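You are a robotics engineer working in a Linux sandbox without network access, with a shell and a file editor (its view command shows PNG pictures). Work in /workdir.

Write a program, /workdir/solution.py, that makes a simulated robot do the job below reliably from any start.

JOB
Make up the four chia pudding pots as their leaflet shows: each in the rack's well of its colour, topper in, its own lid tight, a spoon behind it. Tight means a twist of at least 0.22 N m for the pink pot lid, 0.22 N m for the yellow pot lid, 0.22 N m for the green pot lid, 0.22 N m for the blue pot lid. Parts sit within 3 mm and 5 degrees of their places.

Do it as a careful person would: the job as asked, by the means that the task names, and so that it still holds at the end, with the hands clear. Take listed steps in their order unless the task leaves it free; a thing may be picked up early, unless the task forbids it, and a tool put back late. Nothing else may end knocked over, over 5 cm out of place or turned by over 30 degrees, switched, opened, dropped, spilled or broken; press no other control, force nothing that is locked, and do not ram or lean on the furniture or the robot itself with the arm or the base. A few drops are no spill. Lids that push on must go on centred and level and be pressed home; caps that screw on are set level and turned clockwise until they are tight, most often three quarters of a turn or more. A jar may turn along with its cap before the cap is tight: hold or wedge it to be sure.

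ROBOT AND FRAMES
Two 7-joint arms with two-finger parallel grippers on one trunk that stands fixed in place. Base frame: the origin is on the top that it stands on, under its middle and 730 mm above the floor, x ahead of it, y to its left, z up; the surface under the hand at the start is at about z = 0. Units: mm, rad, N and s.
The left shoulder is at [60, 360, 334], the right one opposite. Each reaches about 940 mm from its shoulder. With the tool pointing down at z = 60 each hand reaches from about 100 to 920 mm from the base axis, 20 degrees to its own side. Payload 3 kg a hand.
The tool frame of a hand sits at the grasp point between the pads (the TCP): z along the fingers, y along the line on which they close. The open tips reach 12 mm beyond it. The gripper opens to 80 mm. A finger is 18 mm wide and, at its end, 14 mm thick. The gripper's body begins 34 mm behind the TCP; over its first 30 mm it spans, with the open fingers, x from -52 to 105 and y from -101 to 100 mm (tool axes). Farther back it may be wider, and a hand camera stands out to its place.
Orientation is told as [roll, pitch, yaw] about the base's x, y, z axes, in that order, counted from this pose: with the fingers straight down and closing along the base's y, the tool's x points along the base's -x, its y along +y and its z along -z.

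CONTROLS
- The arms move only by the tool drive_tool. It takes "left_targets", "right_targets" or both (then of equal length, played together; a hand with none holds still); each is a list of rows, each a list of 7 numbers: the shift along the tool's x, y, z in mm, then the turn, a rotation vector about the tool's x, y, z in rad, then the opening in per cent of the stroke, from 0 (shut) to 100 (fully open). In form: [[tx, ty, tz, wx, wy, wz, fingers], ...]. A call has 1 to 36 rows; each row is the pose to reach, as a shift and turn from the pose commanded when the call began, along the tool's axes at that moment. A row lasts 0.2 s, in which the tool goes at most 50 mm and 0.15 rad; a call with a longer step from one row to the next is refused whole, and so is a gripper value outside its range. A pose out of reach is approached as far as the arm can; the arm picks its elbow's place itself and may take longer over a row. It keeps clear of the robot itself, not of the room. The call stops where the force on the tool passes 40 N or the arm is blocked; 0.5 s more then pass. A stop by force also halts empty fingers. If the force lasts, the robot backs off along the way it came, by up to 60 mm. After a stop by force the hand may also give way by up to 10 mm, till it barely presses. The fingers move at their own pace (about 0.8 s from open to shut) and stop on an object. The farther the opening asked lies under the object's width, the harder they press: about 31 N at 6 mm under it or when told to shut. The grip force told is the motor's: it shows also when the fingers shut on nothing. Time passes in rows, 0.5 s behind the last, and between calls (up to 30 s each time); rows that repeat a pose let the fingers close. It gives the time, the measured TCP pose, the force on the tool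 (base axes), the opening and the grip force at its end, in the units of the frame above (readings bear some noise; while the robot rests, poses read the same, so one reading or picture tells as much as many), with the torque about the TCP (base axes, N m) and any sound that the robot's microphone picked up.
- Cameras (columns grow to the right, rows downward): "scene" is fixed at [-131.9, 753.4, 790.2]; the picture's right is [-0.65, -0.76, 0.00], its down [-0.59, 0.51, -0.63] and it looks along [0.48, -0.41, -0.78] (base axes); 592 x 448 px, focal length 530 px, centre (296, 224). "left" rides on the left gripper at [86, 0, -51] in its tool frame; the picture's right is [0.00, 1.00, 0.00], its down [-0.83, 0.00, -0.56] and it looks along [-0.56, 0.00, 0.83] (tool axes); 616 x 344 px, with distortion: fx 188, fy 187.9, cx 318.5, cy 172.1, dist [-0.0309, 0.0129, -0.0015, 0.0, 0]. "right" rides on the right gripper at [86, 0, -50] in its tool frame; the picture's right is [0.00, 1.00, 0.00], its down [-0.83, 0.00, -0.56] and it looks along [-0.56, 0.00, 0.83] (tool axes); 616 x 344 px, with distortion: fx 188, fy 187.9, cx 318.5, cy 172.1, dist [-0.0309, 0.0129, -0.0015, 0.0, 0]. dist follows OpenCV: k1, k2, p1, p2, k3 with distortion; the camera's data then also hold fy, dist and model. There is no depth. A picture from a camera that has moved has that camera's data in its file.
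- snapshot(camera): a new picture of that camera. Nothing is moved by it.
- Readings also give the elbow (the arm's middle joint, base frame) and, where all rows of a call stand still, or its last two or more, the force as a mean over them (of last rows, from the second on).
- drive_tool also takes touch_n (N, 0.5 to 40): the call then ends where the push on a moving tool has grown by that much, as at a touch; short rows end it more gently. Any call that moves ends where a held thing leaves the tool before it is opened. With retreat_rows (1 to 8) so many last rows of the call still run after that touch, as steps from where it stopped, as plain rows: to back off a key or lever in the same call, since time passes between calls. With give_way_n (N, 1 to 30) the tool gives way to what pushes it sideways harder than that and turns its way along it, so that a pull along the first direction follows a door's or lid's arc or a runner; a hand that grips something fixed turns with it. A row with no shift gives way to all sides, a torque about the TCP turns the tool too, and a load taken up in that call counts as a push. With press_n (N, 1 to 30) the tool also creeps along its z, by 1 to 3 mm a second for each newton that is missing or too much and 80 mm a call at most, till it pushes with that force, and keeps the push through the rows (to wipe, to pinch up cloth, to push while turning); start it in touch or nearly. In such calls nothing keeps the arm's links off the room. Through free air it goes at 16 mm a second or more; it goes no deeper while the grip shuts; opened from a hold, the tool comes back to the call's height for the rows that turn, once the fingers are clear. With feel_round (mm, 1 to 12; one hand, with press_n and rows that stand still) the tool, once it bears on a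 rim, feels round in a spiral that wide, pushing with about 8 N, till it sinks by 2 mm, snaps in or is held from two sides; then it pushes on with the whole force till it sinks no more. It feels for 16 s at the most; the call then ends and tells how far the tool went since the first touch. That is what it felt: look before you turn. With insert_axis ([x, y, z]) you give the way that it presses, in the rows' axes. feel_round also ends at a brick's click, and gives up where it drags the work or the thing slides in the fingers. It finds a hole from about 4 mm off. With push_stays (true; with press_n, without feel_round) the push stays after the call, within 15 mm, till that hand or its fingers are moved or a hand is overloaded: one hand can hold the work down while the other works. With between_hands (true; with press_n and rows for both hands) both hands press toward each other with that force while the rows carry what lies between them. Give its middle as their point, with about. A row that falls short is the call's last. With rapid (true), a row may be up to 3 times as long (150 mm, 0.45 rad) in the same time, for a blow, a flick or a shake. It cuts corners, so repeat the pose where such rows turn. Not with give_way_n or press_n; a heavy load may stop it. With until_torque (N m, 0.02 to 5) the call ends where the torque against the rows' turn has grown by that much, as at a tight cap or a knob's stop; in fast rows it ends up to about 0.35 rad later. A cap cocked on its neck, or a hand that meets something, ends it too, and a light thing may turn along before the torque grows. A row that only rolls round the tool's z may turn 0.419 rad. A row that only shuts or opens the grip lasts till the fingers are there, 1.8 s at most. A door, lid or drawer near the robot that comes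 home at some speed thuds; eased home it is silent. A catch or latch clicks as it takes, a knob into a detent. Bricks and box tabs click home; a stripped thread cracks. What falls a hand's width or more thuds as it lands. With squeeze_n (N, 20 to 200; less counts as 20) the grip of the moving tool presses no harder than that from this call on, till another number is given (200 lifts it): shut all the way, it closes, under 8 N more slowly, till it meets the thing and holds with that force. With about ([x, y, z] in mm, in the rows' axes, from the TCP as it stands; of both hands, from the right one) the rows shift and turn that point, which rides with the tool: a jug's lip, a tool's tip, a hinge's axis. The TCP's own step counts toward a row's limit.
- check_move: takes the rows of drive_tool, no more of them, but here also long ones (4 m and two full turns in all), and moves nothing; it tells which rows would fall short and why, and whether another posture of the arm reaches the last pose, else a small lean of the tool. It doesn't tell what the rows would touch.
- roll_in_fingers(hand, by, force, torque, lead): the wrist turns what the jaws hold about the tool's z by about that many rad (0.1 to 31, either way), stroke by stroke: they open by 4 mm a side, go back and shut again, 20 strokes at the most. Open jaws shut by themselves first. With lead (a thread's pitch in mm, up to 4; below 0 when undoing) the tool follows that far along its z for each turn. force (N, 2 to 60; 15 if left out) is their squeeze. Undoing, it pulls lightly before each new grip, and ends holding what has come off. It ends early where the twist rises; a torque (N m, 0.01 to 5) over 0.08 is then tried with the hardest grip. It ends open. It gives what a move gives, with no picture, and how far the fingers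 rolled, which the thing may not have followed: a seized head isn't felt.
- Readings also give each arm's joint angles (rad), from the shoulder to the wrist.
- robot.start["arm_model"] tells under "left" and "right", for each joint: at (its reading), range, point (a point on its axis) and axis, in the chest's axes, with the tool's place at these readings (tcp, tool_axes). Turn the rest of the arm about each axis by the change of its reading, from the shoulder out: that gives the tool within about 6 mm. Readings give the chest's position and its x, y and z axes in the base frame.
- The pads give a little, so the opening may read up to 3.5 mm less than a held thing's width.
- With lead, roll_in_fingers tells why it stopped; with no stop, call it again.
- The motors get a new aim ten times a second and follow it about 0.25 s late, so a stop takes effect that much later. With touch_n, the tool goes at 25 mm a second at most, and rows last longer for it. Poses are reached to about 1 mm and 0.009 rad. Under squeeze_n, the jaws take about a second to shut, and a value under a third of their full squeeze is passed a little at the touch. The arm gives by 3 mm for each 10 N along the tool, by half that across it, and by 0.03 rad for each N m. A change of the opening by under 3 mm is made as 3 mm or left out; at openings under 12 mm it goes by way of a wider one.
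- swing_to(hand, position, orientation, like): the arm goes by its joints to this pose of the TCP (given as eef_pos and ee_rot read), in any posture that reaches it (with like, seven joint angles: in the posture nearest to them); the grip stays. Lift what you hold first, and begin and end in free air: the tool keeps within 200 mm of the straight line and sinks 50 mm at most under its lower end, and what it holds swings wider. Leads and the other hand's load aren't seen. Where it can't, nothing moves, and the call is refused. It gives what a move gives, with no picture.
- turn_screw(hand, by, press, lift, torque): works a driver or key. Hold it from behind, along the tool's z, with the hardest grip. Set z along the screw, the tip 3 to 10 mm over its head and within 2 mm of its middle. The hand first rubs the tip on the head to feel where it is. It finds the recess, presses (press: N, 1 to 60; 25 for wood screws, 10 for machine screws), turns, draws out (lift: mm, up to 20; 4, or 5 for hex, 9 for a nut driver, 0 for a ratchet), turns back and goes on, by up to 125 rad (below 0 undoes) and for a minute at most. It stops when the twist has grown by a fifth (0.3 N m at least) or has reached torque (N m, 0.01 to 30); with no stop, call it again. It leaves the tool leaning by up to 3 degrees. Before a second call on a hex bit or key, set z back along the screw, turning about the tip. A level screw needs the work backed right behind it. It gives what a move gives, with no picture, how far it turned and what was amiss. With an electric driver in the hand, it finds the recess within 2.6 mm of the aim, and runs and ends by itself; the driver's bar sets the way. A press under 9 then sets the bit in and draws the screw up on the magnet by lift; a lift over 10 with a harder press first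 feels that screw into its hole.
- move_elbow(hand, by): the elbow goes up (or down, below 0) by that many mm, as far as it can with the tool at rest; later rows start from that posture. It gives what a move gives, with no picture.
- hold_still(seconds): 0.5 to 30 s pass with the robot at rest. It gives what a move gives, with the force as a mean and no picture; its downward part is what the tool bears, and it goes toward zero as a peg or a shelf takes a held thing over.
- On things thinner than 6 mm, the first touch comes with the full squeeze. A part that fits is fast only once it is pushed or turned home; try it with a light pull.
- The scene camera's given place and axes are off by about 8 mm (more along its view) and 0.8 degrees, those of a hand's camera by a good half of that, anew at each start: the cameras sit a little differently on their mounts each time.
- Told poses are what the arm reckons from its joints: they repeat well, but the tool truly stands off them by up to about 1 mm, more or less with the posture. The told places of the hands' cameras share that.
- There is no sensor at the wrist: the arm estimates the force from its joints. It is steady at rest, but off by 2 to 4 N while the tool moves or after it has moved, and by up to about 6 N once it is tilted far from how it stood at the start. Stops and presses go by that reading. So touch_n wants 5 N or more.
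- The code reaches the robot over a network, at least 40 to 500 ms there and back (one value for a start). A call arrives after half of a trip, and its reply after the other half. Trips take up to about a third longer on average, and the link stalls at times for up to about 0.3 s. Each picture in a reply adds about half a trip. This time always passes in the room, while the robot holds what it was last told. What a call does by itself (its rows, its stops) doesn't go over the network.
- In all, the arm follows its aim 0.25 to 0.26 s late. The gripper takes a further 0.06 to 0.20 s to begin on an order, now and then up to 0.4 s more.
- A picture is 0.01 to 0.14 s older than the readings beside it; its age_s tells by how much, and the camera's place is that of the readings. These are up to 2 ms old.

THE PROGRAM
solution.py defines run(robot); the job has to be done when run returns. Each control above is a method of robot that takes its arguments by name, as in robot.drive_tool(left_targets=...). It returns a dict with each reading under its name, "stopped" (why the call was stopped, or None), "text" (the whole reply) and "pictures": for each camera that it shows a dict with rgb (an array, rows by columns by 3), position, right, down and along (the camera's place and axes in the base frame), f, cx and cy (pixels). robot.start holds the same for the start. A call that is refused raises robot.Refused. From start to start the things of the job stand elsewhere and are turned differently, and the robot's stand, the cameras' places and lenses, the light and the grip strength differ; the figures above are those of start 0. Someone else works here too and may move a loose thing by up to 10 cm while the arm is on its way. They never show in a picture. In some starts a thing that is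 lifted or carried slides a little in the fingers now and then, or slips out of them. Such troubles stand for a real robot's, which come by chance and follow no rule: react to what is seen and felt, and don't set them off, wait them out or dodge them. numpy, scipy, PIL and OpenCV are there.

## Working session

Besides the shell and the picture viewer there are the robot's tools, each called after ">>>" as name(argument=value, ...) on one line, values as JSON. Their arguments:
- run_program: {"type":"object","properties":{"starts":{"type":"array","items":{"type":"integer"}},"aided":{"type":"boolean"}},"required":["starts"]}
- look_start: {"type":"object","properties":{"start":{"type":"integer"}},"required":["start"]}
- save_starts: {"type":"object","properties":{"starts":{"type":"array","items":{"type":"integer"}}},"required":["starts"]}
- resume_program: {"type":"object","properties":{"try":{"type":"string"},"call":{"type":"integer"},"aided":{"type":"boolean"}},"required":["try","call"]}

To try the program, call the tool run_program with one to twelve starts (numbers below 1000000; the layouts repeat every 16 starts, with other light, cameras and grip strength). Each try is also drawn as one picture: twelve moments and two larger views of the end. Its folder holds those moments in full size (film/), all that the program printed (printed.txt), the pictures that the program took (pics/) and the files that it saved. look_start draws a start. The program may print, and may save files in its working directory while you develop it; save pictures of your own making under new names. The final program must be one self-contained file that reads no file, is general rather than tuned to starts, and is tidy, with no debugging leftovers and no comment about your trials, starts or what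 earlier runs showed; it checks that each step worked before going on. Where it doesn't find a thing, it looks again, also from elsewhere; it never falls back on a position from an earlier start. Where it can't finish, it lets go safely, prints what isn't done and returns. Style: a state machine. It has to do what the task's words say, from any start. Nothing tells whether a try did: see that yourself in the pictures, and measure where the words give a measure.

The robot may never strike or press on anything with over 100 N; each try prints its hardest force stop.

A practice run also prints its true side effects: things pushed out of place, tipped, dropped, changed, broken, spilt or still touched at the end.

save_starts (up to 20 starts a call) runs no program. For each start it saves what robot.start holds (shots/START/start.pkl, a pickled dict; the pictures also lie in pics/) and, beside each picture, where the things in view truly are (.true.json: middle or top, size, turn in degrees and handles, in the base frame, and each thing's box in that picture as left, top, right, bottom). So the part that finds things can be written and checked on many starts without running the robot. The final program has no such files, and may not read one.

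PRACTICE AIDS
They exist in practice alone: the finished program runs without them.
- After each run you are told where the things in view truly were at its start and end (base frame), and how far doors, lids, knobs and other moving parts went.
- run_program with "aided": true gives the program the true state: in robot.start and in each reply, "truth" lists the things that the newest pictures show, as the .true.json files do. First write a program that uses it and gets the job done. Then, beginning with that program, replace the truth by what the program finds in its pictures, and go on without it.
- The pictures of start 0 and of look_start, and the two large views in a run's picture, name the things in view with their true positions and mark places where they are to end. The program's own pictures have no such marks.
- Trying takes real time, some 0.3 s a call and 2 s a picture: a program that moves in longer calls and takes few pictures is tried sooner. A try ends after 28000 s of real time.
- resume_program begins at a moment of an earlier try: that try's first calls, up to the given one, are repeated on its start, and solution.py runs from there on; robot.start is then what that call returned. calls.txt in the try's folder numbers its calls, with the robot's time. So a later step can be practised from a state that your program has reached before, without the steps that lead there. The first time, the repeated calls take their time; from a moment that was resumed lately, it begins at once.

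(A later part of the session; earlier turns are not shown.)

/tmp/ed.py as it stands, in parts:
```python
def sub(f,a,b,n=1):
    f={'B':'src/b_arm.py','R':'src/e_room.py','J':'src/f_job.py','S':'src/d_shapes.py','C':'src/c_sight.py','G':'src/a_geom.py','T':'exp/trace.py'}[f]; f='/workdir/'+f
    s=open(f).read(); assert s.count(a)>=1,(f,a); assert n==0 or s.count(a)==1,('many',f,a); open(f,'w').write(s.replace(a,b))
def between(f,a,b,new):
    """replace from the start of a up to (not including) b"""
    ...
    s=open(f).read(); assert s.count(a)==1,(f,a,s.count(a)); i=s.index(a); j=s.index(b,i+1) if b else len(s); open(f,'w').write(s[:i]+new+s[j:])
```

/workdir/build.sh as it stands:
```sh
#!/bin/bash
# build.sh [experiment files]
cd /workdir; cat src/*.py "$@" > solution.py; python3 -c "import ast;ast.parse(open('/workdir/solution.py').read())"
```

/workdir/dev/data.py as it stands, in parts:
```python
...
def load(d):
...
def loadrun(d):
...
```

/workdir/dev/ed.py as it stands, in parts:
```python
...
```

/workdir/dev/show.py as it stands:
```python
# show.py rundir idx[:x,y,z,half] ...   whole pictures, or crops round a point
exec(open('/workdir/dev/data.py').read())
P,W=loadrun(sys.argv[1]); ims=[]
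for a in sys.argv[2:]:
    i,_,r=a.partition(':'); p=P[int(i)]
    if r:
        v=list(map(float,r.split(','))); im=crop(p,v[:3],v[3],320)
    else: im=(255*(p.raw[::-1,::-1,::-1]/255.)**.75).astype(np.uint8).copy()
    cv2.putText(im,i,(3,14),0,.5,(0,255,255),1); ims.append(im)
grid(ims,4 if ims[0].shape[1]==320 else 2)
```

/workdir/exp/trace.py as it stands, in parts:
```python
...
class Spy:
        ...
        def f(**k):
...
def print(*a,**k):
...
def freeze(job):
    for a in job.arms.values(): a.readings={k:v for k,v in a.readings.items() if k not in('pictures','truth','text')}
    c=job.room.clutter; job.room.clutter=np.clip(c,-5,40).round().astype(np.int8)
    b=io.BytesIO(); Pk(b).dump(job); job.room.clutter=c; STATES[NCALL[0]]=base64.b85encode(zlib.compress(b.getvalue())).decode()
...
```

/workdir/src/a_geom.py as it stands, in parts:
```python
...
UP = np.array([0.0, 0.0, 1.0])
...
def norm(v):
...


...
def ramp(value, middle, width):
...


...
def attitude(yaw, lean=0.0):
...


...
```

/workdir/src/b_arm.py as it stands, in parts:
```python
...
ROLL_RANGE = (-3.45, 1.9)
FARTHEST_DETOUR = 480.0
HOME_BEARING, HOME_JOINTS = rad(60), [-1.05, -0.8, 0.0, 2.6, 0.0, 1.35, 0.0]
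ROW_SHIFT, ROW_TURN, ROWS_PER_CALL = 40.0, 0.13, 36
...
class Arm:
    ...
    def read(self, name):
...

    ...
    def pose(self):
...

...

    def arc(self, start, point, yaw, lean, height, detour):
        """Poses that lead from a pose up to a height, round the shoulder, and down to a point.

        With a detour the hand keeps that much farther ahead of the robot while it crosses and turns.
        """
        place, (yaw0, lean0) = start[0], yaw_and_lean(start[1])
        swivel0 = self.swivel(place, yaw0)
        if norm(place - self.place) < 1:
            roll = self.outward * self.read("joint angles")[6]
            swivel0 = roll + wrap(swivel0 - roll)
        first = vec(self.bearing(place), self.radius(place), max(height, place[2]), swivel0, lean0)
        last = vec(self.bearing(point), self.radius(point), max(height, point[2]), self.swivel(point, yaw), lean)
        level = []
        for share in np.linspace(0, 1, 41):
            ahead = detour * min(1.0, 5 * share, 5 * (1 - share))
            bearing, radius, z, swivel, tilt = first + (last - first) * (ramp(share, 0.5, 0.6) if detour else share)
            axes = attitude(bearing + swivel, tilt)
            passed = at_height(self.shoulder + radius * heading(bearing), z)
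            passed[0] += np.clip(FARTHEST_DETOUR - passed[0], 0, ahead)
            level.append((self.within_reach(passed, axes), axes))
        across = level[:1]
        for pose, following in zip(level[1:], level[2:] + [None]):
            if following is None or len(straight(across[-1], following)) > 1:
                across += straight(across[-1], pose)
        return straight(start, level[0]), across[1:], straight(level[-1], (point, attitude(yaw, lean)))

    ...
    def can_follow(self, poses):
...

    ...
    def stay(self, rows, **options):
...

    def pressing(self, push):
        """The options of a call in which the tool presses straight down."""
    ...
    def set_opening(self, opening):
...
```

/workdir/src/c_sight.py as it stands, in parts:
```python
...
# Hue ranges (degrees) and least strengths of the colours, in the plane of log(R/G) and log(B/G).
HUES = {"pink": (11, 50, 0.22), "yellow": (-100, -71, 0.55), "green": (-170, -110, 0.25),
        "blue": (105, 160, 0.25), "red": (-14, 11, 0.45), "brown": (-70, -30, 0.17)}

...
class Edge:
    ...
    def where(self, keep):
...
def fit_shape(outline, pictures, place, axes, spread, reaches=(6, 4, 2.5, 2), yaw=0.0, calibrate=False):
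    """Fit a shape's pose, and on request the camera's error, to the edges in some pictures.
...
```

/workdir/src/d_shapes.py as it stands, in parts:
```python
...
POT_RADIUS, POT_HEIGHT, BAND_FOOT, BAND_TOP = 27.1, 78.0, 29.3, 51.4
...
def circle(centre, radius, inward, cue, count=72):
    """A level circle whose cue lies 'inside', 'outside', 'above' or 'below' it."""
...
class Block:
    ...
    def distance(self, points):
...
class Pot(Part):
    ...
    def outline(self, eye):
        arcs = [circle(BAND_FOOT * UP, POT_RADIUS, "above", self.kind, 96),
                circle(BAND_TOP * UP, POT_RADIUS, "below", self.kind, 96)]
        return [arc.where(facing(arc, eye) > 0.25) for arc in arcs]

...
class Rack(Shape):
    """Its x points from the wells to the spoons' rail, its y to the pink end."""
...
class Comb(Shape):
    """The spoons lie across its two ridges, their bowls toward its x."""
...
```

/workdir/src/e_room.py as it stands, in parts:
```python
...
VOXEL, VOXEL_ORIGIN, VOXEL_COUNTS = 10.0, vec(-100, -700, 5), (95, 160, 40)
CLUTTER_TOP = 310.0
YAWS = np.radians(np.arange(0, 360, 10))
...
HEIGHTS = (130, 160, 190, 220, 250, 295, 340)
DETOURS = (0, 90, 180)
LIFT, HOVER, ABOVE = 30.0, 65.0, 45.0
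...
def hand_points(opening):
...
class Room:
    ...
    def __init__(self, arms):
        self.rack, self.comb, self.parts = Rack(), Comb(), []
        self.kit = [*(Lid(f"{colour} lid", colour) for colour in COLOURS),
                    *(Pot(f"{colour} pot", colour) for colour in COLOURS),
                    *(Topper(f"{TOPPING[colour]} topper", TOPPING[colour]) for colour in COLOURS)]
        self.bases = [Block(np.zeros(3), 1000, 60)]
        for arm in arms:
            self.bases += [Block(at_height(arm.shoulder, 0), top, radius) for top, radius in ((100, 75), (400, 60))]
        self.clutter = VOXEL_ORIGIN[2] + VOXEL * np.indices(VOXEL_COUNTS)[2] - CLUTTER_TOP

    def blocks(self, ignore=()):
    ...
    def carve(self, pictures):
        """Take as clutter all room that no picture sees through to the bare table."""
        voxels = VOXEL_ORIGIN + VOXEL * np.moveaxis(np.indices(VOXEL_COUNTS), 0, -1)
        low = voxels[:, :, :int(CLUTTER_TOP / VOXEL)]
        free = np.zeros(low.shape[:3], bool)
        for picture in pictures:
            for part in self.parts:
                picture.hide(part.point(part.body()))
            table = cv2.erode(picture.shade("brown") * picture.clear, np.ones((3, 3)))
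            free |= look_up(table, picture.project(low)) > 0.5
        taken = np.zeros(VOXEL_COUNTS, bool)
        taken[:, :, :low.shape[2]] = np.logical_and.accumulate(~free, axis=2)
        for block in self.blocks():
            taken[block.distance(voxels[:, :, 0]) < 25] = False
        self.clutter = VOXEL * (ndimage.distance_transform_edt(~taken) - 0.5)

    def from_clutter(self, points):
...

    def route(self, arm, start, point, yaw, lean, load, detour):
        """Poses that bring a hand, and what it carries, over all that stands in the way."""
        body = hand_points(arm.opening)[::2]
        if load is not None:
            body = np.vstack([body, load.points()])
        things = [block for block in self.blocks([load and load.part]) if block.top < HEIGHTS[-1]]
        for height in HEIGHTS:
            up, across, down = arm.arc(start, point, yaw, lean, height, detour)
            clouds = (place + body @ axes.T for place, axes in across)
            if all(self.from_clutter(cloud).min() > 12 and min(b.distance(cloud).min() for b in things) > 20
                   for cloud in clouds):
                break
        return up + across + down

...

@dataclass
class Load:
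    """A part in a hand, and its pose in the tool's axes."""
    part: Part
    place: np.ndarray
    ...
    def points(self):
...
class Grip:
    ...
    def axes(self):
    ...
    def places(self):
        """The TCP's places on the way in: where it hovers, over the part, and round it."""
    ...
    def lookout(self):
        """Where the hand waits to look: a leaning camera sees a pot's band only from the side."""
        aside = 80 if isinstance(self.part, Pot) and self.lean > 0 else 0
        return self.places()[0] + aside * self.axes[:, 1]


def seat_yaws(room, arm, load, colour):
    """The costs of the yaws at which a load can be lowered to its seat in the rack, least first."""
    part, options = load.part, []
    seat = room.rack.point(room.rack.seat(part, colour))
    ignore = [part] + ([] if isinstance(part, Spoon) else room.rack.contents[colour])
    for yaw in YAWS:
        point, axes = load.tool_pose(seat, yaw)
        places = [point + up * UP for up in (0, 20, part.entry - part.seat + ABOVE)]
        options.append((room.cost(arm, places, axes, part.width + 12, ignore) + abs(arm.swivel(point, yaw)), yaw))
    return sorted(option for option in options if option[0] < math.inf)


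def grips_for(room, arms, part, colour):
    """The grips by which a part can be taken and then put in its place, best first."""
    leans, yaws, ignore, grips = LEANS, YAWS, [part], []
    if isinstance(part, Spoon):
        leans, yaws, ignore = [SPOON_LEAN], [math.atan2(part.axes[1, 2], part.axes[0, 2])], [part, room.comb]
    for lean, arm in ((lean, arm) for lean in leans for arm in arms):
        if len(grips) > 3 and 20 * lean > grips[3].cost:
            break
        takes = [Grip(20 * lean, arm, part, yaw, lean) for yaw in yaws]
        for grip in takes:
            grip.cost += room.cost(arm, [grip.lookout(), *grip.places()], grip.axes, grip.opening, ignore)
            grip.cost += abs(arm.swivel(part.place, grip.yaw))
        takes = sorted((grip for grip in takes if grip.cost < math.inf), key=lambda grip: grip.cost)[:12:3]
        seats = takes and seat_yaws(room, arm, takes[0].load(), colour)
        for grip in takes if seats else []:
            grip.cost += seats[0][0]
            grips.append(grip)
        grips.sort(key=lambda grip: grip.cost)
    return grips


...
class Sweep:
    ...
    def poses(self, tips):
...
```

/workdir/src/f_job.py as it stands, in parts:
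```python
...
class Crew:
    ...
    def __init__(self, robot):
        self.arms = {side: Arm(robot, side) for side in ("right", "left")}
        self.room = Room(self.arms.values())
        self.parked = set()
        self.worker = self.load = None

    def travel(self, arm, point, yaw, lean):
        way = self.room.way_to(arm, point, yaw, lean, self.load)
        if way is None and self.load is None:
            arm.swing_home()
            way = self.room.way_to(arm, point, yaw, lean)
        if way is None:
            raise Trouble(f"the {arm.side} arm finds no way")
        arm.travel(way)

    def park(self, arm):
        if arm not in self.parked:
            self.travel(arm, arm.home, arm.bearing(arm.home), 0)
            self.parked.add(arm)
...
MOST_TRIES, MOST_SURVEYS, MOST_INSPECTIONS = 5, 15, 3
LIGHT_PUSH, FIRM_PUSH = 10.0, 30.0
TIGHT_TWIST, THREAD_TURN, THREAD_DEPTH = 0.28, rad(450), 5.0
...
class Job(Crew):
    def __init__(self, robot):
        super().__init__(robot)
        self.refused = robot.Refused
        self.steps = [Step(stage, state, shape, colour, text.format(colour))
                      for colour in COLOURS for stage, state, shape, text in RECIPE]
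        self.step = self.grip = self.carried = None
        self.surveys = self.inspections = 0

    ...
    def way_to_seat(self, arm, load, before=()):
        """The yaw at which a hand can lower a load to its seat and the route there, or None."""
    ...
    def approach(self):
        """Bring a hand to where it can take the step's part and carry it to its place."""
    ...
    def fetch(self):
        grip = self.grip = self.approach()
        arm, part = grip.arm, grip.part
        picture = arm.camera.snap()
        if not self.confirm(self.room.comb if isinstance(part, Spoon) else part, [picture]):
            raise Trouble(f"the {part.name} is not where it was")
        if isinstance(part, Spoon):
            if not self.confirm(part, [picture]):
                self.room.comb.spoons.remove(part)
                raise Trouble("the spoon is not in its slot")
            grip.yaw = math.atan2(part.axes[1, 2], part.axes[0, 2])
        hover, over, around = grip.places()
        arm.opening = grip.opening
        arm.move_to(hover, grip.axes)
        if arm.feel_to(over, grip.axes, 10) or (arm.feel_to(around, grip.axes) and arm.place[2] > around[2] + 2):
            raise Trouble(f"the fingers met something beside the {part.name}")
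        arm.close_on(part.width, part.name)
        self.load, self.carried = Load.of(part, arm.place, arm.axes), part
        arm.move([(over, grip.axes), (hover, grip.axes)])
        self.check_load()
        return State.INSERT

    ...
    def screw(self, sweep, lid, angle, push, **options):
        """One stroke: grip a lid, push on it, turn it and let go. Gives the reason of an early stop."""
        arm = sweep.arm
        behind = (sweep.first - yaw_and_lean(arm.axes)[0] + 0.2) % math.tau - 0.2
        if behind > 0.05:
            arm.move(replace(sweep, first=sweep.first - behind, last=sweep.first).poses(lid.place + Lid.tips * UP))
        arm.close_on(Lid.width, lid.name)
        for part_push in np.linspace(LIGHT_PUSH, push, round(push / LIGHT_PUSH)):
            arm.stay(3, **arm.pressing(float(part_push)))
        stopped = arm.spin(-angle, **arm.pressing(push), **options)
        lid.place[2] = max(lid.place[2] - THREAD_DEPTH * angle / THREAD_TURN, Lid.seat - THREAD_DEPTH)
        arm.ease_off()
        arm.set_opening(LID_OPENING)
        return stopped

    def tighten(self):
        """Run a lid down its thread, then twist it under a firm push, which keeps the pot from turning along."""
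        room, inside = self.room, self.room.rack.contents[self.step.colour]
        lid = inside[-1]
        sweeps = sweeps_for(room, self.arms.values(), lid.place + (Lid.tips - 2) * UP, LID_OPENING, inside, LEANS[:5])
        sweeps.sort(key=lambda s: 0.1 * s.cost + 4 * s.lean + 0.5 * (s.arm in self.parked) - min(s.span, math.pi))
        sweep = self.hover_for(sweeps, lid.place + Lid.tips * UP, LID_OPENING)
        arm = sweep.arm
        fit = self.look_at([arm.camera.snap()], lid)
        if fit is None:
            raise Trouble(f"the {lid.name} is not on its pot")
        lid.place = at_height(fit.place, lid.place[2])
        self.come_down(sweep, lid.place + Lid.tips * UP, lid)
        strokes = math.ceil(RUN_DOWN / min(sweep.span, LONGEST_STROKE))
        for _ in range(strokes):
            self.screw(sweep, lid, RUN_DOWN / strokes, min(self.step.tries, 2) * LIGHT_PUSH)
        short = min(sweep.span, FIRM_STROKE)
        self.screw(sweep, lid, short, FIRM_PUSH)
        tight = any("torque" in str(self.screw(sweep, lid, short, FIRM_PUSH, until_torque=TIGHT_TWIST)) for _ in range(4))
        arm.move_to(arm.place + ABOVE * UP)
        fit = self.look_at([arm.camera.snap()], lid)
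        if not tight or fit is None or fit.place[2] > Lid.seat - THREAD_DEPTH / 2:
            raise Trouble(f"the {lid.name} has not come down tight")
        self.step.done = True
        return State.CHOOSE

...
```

```bash
cd /workdir && cat > dev/t_pot3.py <<'E'
exec(open('/workdir/dev/data.py').read())
rows=[]
for d in sorted(glob.glob('runs/03[3-5]*')):
    P,W=loadrun(d); F=pickle.load(open(d+'/fits.pkl','rb')); seen=set()
    for i,n,pl,ax,s in F:
        if n=='pink pot' and i not in seen and i>9:
            seen.add(i); out=[]
            for lo in (11,0,-8,-14):
                HUES['pink']=(lo,50,.22); P[i].shades={}
                pot=Pot('p','pink'); f=fit_shape(pot.outline,[P[i]],pl,ax,pot.spread,(8,5,3,2)); out.append('%.2f %4.1f %4.1f'%(f.support,*(f.place-pl)[:2]))
            print(d[-4:],i,'z%.0f'%pl[2],' | '.join(out))
E
python3 dev/t_pot3.py
```

```text
1002 12 z0 0.85  0.0 -0.0 | 0.94 -0.0  0.0 | 0.95 -0.0  0.0 | 0.81 -0.0 -0.0
1002 13 z65 0.72 -0.0  0.0 | 0.74 -0.0  0.0 | 0.74 -0.0  0.0 | 0.63  0.0  0.0
1002 14 z6 0.80  0.0 -0.0 | 0.82 -0.0  0.1 | 0.84 -0.0  0.1 | 0.82 -0.0  0.1
1003 10 z0 0.89 -0.0  0.0 | 0.95 -0.0 -0.0 | 0.95 -0.0 -0.0 | 0.85 -0.1 -0.0
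1003 34 z0 0.75  0.0 -0.0 | 0.83  0.1 -0.1 | 0.73  0.1 -0.1 | 0.72  0.1 -0.2
1003 35 z65 0.92  0.0  0.0 | 0.85  0.0  0.0 | 0.81  0.0  0.0 | 0.81  0.0  0.0
1003 36 z6 0.87 -0.0  0.0 | 0.90  0.0  0.1 | 0.88  0.0  0.0 | 0.85  0.0  0.1
1004 10 z0 0.24 -0.1 -0.0 | 0.82 -0.0 -0.6 | 0.87 -0.0 -0.6 | 0.87  0.0 -0.5
1004 28 z0 0.05 -0.1  0.7 | 0.85 -0.2  0.8 | 0.88 -0.2  0.8 | 0.88 -0.2  0.9
1004 37 z0 0.15 -0.1 -0.0 | 0.83 -0.4  0.2 | 0.83 -0.4  0.1 | 0.90 -0.4  0.2
1004 46 z0 0.00  0.0  0.0 | 0.85 -0.4  1.2 | 0.90 -0.3  1.2 | 0.93 -0.4  1.2
1004 55 z0 0.07 -0.1  0.2 | 0.87 -0.7 -0.0 | 0.88 -0.7  0.1 | 0.88 -0.7  0.1
1005 10 z0 0.91  0.0  0.0 | 0.94 -0.0  0.0 | 0.88  0.0  0.0 | 0.67  0.1  0.0
1005 26 z0 0.77  0.0 -0.0 | 0.89 -0.1  0.0 | 0.94 -0.0  0.0 | 0.80 -0.0  0.0
1005 27 z65 0.86 -0.0  0.0 | 0.86  0.0 -0.0 | 0.76  0.0 -0.1 | 0.62 -0.0 -0.0
1005 28 z6 0.43 -0.1  0.2 | 0.70 -0.6  0.9 | 0.68 -0.6  0.9 | 0.67 -0.6  1.1
1006 10 z0 0.00  0.0  0.0 | 0.75  1.0 -0.9 | 0.87  0.9 -1.0 | 0.90  0.9 -1.0
1006 26 z0 0.00  0.0  0.0 | 0.77 -0.2 -0.2 | 0.85 -0.2 -0.3 | 0.85 -0.3 -0.3
1006 33 z0 0.15  0.0 -0.3 | 0.78 -0.3  0.0 | 0.83 -0.3 -0.0 | 0.87 -0.3 -0.1
1006 40 z0 0.00  0.0  0.0 | 0.63 -0.1 -0.1 | 0.83 -0.3 -0.3 | 0.86 -0.3 -0.2
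1006 47 z0 0.00  0.0  0.0 | 0.75  0.0 -0.6 | 0.87 -0.1 -0.7 | 0.87 -0.1 -0.7
1007 10 z0 0.77  0.0  0.0 | 0.94 -0.0 -0.0 | 0.95 -0.0 -0.0 | 0.87 -0.0 -0.0
1007 11 z65 0.00  0.0  0.0 | 0.00  0.0  0.0 | 0.00  0.0  0.0 | 0.00  0.0  0.0
1007 12 z6 0.00  0.0  0.0 | 0.00  0.0  0.0 | 0.00  0.0  0.0 | 0.00  0.0  0.0
1008 10 z0 0.55 -0.0  0.1 | 0.78  0.1 -0.1 | 0.66  0.1  0.0 | 0.53  0.1  0.0
1008 11 z64 0.45  0.1  0.1 | 0.71  0.1  0.4 | 0.71  0.1  0.5 | 0.71  0.1  0.5
1008 12 z6 0.00  0.0  0.0 | 0.43 -2.4 -1.5 | 0.52 -2.4 -1.7 | 0.55 -1.9 -1.2
1009 10 z0 0.27  0.2  0.1 | 0.85 -0.4 -0.1 | 0.90 -0.5 -0.1 | 0.87 -0.4 -0.2
1009 28 z0 0.39 -0.1  0.4 | 0.79  0.1 -0.2 | 0.82  0.1 -0.3 | 0.81  0.1 -0.4
1009 37 z0 0.26 -0.1  0.1 | 0.89 -0.1 -0.1 | 0.89 -0.1 -0.1 | 0.85 -0.1 -0.1
1009 46 z0 0.23 -0.1  0.4 | 0.87 -0.2  0.0 | 0.85 -0.2  0.1 | 0.81 -0.2  0.1
1009 55 z0 0.32 -0.0  0.0 | 0.89 -0.1  0.0 | 0.92 -0.1  0.1 | 0.87 -0.1  0.1
```

```bash
cd /workdir && grep -B4 "left the tool\|left the fingers" runs/03[3-5]*/log.txt | grep -v "check\|fit" | cut -c1-200 | sed 's/runs\///' | head -40; ls runs/035_start1004 runs/035_start1004/film; python3 - <<'E'
import cv2,glob
f=sorted(glob.glob('/workdir/runs/035_start1004/film/*'))
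print(cv2.imread(f[0]).shape)
E
```

```text
034_start1003/log.txt-#503 l4 t1021 [461.7 381.3  48.1] [10.   0.1] F [ 0.6 -0.2  1.5] Mz 0.08 w79.5
034_start1003/log.txt-#504 l8 t1023 [462.9 380.5  17.8] [10.   0.1] F [ 0.8 -0.7  1.5] Mz 0.19 w79.5 touch_n=7.0
034_start1003/log.txt-#505 l2 t1025 [462.9 380.5  17.9] [10.1  0.1] F [ 0.8 -0.8  1.5] Mz 0.20 w58.4
034_start1003/log.txt:#506 l4 t1026 [460.9 380.3 112.8] [ 9.9 -0.3] F [ 1.6 -0.3  0.2] Mz -0.01 w6.9 STOP stopped in row 4 (left hand): the held thing left the tool; the commanded pose is now the
034_start1003/log.txt:!! blue lid on: the left arm was stopped on its way (stopped in row 4 (left hand): the held thing left the tool; the commanded pose is now the measured one)
--
035_start1004/log.txt-#494 l8 t1040 [521.7 366.8  17.8] [50.   0.1] F [-0.9 -2.1  1.2] Mz 0.16 w79.9 touch_n=7.0
035_start1004/log.txt-#495 l2 t1042 [521.6 366.8  17.8] [50.   0.1] F [-0.9 -1.9  1.3] Mz 0.16 w58.5
035_start1004/log.txt-#496 l4 t1044 [521.6 367.5 112.9] [50.2  0.2] F [ 0.2 -2.  -2. ] Mz 0.28 w57.4
035_start1004/log.txt-== insert blue lid on
035_start1004/log.txt:#498 l30 t1047 [519.4 259.7 294.5] [25.9  0.1] F [ 0.6 -0.1  0.3] Mz 0.19 w40.7 STOP stopped in row 10 (left hand): the held thing left the tool; the commanded pose is now t
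035_start1004/log.txt:!! blue lid on: the left arm was stopped on its way (stopped in row 10 (left hand): the held thing left the tool; the commanded pose is now the measured one)
--
035_start1008/log.txt-#124 l2 t245 [429.2  95.9 157.3] [-39.9  -0.2] F [ 0.7 -0.1 -0.4] Mz 0.19 w72.0
035_start1008/log.txt-#125 l16 t249 [428.9  96.2  91.8] [-40.3   0. ] F [0.3 1.3 0.3] Mz 0.30 w72.0 touch_n=10
035_start1008/log.txt-#126 l8 t251 [429.5  96.3  62.2] [-39.8  -0. ] F [-0.3 -0.2  0.6] Mz 0.34 w72.0 touch_n=7.0
035_start1008/log.txt-#127 l2 t253 [429.5  96.4  62.3] [-39.8   0. ] F [-0.2  0.1  0.6] Mz 0.34 w53.4
035_start1008/log.txt:#128 l4 t254 [429.1  95.9 156.8] [-40.1   0.1] F [ 0.   0.7 -1.4] Mz -0.04 w18.1 STOP stopped in row 4 (left hand): the held thing left the tool; the commanded pose is now t
035_start1008/log.txt:!! blue pot in its well: the left arm was stopped on its way (stopped in row 4 (left hand): the held thing left the tool; the commanded pose is now the measured one)
runs/035_start1004:
calls.txt
film
film.png
fits.pkl
log.txt
pics
printed.txt
saved.pkl
solution.py
states.pkl
world.pkl

runs/035_start1004/film:
00_0s.png
01_45s.png
02_125s.png
03_197s.png
04_285s.png
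05_399s.png
06_626s.png
07_865s.png
08_1068s.png
09_1253s.png
10_1547s.png
11_1765s.png
(400, 640, 3)
```

```bash
cd /workdir && sed -n 745,960p runs/035_start1004/log.txt | grep "pic\|approach\|STOP\|!!\|==" | cut -c1-120 | head -70 | awk '{printf "%s | ", $0} /!!/{print ""}' | cut -c1-700; python3 dev/show.py runs/035_start1004 2 3 7 8
```

```text
== insert blue lid on | #498 l30 t1047 [519.4 259.7 294.5] [25.9  0.1] F [ 0.6 -0.1  0.3] Mz 0.19 w40.7 STOP stopped in row 10 (left hand): the  | !! blue lid on: the left arm was stopped on its way (stopped in row 10 (left hand): the held thing left the tool; the co | 
== release blue lid on | == check blue lid on | #505 pic 82 | #509 pic 83 | == look_round blue lid on | #515 pic 84 | #519 pic 85 | #525 pic 86 | #528 pic 87 | #531 pic 88 | #534 pic 89 | #540 pic 90 | #543 pic 91 | == fetch blue lid on |    approach left [615.  341.8   0. ] cost 24 yaw 50 lean 0 | #549 pic 92 | #551 l16 t1161 [616.7 342.1 112.9] [50.3 -0.5] F [-2.9  0.7  1.1] Mz 0.21 w79.5 touch_n=10 STOP stopped in row 3 (left h | !! blue lid on: the fingers met something beside the blue lid | 
== release blue lid on | == check blue lid on | == look_round blue lid on | #559 pic 93 | #563 pic 94 | #570 pic 95 | #573 pic 96 | #576 pic 97 | #579 pic 98 | #585 pic 99 | #588 pic 100 | == fetch blue lid on |    approach left [615.2 341.    0. ] cost 24 yaw 310 lean 0 | #594 pic 101 | #596 l16 t1256 [615.9 341.4 112.7] [-50.3  -0.4] F [-0.9 -0.6 -0.4] Mz 0.26 w79.5 touch_n=10 STOP stopped in row 3 (left | !! blue lid on: the fingers met something beside the blue lid | 
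== release blue lid on | == check blue lid on | == look_round blue lid on | #604 pic 102 | #608 pic 103 | #615 pic 104 | #618 pic 105 | #621 pic 106 | #624 pic 107 | #630 pic 108 | #633 pic 109 | == fetch blue lid on | #638 l28 t1347 [613.9 339.  115.4] [-50.   -0.2] F [-1.7  0.4 -0.2] Mz 0.19 w79.5 STOP stopped in row 28 (left hand): th | !! blue lid on: the left arm was stopped on its way (stopped in row 28 (left hand): the force on the tool passed its lim | 
== release blue lid on | == check blue lid on | == look_round blue lid on | #646 pic 110 | #650 pic 111 | #657 pic 112 | #660 pic 113 | #663 pic 114 | #666 pic 115 | #672 pic 116 | #675 pic 117 | == fetch blue lid on | #679 l28 t1434 [614.7 340.9 115.8] [-49.8   0.3] F [-1.2  0.8  0.1] Mz 0.15 w79.5 STOP stopped in row 28 (left hand): th | !! blue lid on: the left arm was stopped on its way (stopped in row 28 (left hand): the force on the tool passed its lim | 
== release blue lid on | == check blue lid on | 
```

View /workdir/v/a.png

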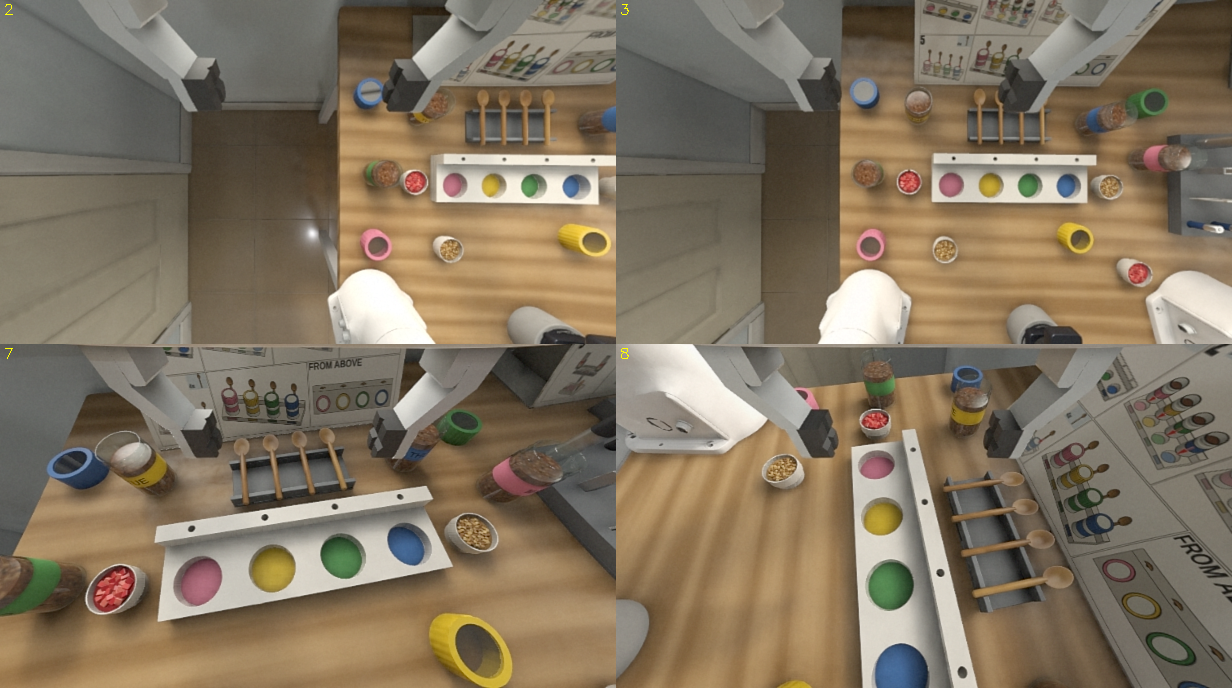

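View /workdir/runs/035_start1004/film/09_1253s.png

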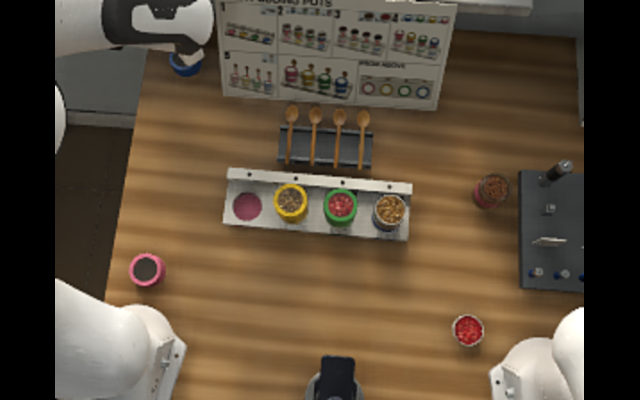

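```bash
cd /workdir && cat > /tmp/e1.py <<'E'
exec(open('/workdir/dev/ed.py').read())
sub('C','''HUES = {"pink": (11, 50, 0.22), "yellow": (-100, -71, 0.55), "green": (-170, -110, 0.25),
        "blue": (105, 160, 0.25), "red": (-14, 11, 0.45), "brown": (-70, -30, 0.17)}''',
'''HUES = {"pink": (11, 50, 0.22), "yellow": (-100, -71, 0.55), "green": (-170, -110, 0.25),
        "blue": (105, 160, 0.25), "red": (-14, 11, 0.45), "brown": (-70, -30, 0.17), "rose": (-3, 50, 0.22)}''')
sub('S','''        arcs = [circle(BAND_FOOT * UP, POT_RADIUS, "above", self.kind, 96),
                circle(BAND_TOP * UP, POT_RADIUS, "below", self.kind, 96)]
''','''        cue = "rose" if self.kind == "pink" else self.kind  # the pudding's brown bleeds into a narrow pink band
        arcs = [circle(BAND_FOOT * UP, POT_RADIUS, "above", cue, 96), circle(BAND_TOP * UP, POT_RADIUS, "below", cue, 96)]
''')
sub('B','FARTHEST_DETOUR = 480.0\n','')
sub('B','def arc(self, start, point, yaw, lean, height, detour):','def arc(self, start, point, yaw, lean, height, lane):')
sub('B','With a detour the hand keeps that much farther ahead of the robot while it crosses and turns.','With a lane the hand goes to that x first, and keeps to it while it crosses and turns.')
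sub('B','''            ahead = detour * min(1.0, 5 * share, 5 * (1 - share))
            bearing, radius, z, swivel, tilt = first + (last - first) * (ramp(share, 0.5, 0.6) if detour else share)
''','''            bearing, radius, z, swivel, tilt = first + (last - first) * (ramp(share, 0.5, 0.6) if lane else share)
''')
sub('B','''            passed[0] += np.clip(FARTHEST_DETOUR - passed[0], 0, ahead)
''','''            if lane:
                passed[0] += (lane - passed[0]) * min(1.0, 5 * share, 5 * (1 - share))
''')
sub('R','CLUTTER_TOP = 310.0','CLUTTER_TOP, OVERHANGS_FROM = 310.0, 650.0')
sub('R','DETOURS = (0, 90, 180)','LANES = (None, 400, 330, 480)')
sub('R','''        """Take as clutter all room that no picture sees through to the bare table."""''',
'''        """Take as clutter the room that no picture sees through to the bare table.

        Over a bare spot all is taken to be free, except by the wall, from which things may jut out.
        """''')
sub('R','''np.logical_and.accumulate(~free, axis=2)''','''np.logical_and.accumulate(~free, axis=2) | (~free & (low[..., 0] > OVERHANGS_FROM))''')
sub('R','''        self.clutter = VOXEL * (ndimage.distance_transform_edt(~taken) - 0.5)
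''','''        outside, inside = ndimage.distance_transform_edt(~taken), ndimage.distance_transform_edt(taken)
        self.clutter = VOXEL * np.where(taken, 0.5 - inside, outside - 0.5)
''')
between('R','    def route(self, arm, start','\n\n@dataclass\nclass Load','''    def route(self, arm, start, point, yaw, lean, load, lane):
        """The least height at which a hand and its load pass over all in their way, and the poses.

        Where the route begins or ends close to clutter, it only has to draw away from it.
        """
        body = hand_points(arm.opening)[::2]
        if load is not None:
            body = np.vstack([body, load.points()])
        things = [block for block in self.blocks([load and load.part]) if block.top < HEIGHTS[-1]]
        ends = np.array([place + body @ axes.T for place, axes in (start, (point, attitude(yaw, lean)))])
        room_at_ends = self.from_clutter(ends) - 2

        def passes(place, axes):
            cloud = place + body @ axes.T
            wanted = (room_at_ends + 0.2 * np.linalg.norm((cloud - ends)[..., :2], axis=-1)).min(0)
            return ((self.from_clutter(cloud) > np.minimum(wanted, 12)).all()
                    and all(block.distance(cloud).min() > 20 for block in things))

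        for height in HEIGHTS:
            up, across, down = arm.arc(start, point, yaw, lean, height, lane)
            if all(passes(*pose) for pose in across):
                break
        return height, up + across + down

    def way_to(self, arm, point, yaw, lean, load=None, before=(), after=()):
        """A route that the arm can follow between some poses before and after it, or None. Loads go low."""
        routes = (self.route(arm, before[-1] if before else arm.pose, point, yaw, lean, load, lane) for lane in LANES)
        if load is not None:
            routes = sorted(routes, key=lambda route: route[0])
        return next((way for _, way in routes if arm.can_follow([*before, *way, *after])), None)
''')
sub('R','aside = 80 if','aside = 90 if')
sub('R','''        return self.places()[0] + aside * self.axes[:, 1]
''','''        return self.places()[0] + aside * self.axes[:, 1]

    def likeness(self, other):
        """From 0 to 1, how much the hand takes up the same room in another grip."""
        apart = 1 - np.abs((self.axes * other.axes).sum(0)[1:])
        return math.exp(-6 * apart.sum() - (norm(self.places()[-1] - other.places()[-1]) / 40) ** 2)
''')
sub('T','np.clip(c,-5,40)','np.clip(c,-100,40)')
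E
python3 /tmp/e1.py; grep -n "def grips_for" -A20 src/e_room.py | head -3
```

```text
209:def grips_for(room, arms, part, colour):
210-    """The grips by which a part can be taken and then put in its place, best first."""
211-    leans, yaws, ignore, grips = LEANS, YAWS, [part], []
```

```bash
cd /workdir && grep -B3 -A2 "passed its limit" runs/035_start100[5-9]/log.txt runs/034*/log.txt | cut -d/ -f2- | sed 's/log.txt//; s/STOP stopped in row \([0-9]*\) ([a-z]* hand): the \([a-z]*\) .*/STOP \1 \2/' | cut -c1-150 | head -30; grep -h "press_n=30" runs/03[45]*/log.txt | sed 's/.*F \[\(.*\)\] Mz.*/\1/' | awk '{print int($3+0.5)}' | sort -n | uniq -c | awk '{printf "%s:%s ",$2,$1}'
```

```text
035_start1009/-#407 l2 t890 [318.9 191.   90.2] [69.2 -0.2] F [ 1.1 -1.2  0.9] Mz 0.06 w58.7
035_start1009/-#408 l3 t892 [319.5 190.7  90. ] [69.2 -0.2] F [-0.8  2.3 10.7] Mz 0.01 w58.7 press_n=10.0
035_start1009/-#409 l3 t893 [319.7 191.   89.6] [69.1 -0.1] F [-5.   3.2 21.9] Mz 0.05 w58.7 press_n=20.0
035_start1009/:#410 l3 t894 [320.  191.1  89.8] [69.2 -0.2] F [ 0.6 -1.6  0. ] Mz 0.14 w58.7 press_n=30.0 STOP 3 force
035_start1009/:#411 l7 t895 [321.  190.2  89.5] [59.4 -0.2] F [ 1.  -1.5  1. ] Mz 0.22 w58.7 press_n=30.0 STOP 3 force
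035_start1009/-#412 l2 t897 [321.  190.1  89.3] [59.4 -0.3] F [ 2.  -1.4  0.3] Mz 0.23 w69.7
035_start1009/-#413 l10 t899 [318.8 191.7  90.2] [69.3 -0.1] F [ 2.1 -1.5  0.9] Mz 0.17 w69.7
-2:2 -1:4 0:7 1:8 2:3 3:5 4:1 16:2 18:1 19:2 20:3 21:4 22:5 23:5 24:6 25:3 26:4 27:10 28:6 29:14 30:9 31:12 32:2 
```

```bash
cd /workdir && grep -h "passed its limit" runs/035_start1009/log.txt | head -1 | sed 's/.*STOP//'; grep -h "until_torque.*STOP" runs/035_start1009/log.txt | head -1 | sed 's/.*STOP//'; cat > /tmp/e2.py <<'E'
exec(open('/workdir/dev/ed.py').read())
between('R','    def likeness(self, other):','\n\ndef seat_yaws','''    def likeness(self, point, axes):
        """From 0 to 1, how nearly the hand takes up the room that it does in another pose."""
        apart = 1 - np.abs((self.axes * axes).sum(0)[1:])
        return math.exp(-6 * apart.sum() - (norm(self.places()[-1] - point) / 40) ** 2)
''')
sub('R','''        self.rack, self.comb, self.parts = Rack(), Comb(), []
''','''        self.rack, self.comb, self.parts, self.barred = Rack(), Comb(), [], []
''')
sub('R','''            grip.cost += abs(arm.swivel(part.place, grip.yaw))
''','''            grip.cost += abs(arm.swivel(part.place, grip.yaw)) + 40 * sum(grip.likeness(*pose) for pose in room.barred)
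''')
sub('J','''        self.carried = None
        return self.step.state''','''        self.grip = self.carried = None
        return self.step.state''')
sub('J','''            if way:
                arm.travel(way)
                if self.way_to_seat(arm, grip.load(), poses + poses[::-1]):
                    return grip
''','''            if way:
                self.grip = grip
                arm.travel(way)
                if self.way_to_seat(arm, grip.load(), poses + poses[::-1]):
                    return grip
''')
sub('J','''        grip = self.grip = self.approach()
''','''        grip = self.approach()
''')
sub('J','''        else:
            self.load = None
            arm.set_opening(min(''','''        else:
            if self.grip and not self.carried:
                self.room.barred.append((self.grip.places()[-1], self.grip.axes))
            self.load = None
            arm.set_opening(min(''')
sub('J','''        for part_push in np.linspace(LIGHT_PUSH, push, round(push / LIGHT_PUSH)):
            arm.stay(3, **arm.pressing(float(part_push)))
''','''        for part_push in (value for value in PUSH_STEPS if value <= push):
            arm.stay(3, **arm.pressing(part_push))
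''')
sub('J','LIGHT_PUSH, FIRM_PUSH = 10.0, 30.0','LIGHT_PUSH, MEDIUM_PUSH, _, FIRM_PUSH = PUSH_STEPS = (10.0, 18.0, 24.0, 29.0)')
sub('J','min(self.step.tries, 2) * LIGHT_PUSH)','LIGHT_PUSH if self.step.tries == 1 else MEDIUM_PUSH)')
sub('J','''        self.screw(sweep, lid, short, FIRM_PUSH)
        tight = any("torque" in str(self.screw(sweep, lid, short, FIRM_PUSH, until_torque=TIGHT_TWIST)) for _ in range(4))
''','''        snug = any(not self.screw(sweep, lid, short, FIRM_PUSH) for _ in range(3))
        stops = (self.screw(sweep, lid, short, FIRM_PUSH, until_torque=TIGHT_TWIST) for _ in range(4))
        tight = snug and any("the torque" in str(stop) for stop in stops)
''')
E
python3 /tmp/e2.py; ./build.sh exp/trace.py
```

```text
 stopped in row 3 (left hand): the force on the tool passed its limit at 41 N (the readings are from after the stop); the commanded pose is now the measured one
 stopped in row 3 (left hand): the torque grew by the amount asked; the commanded pose is now the measured one
```

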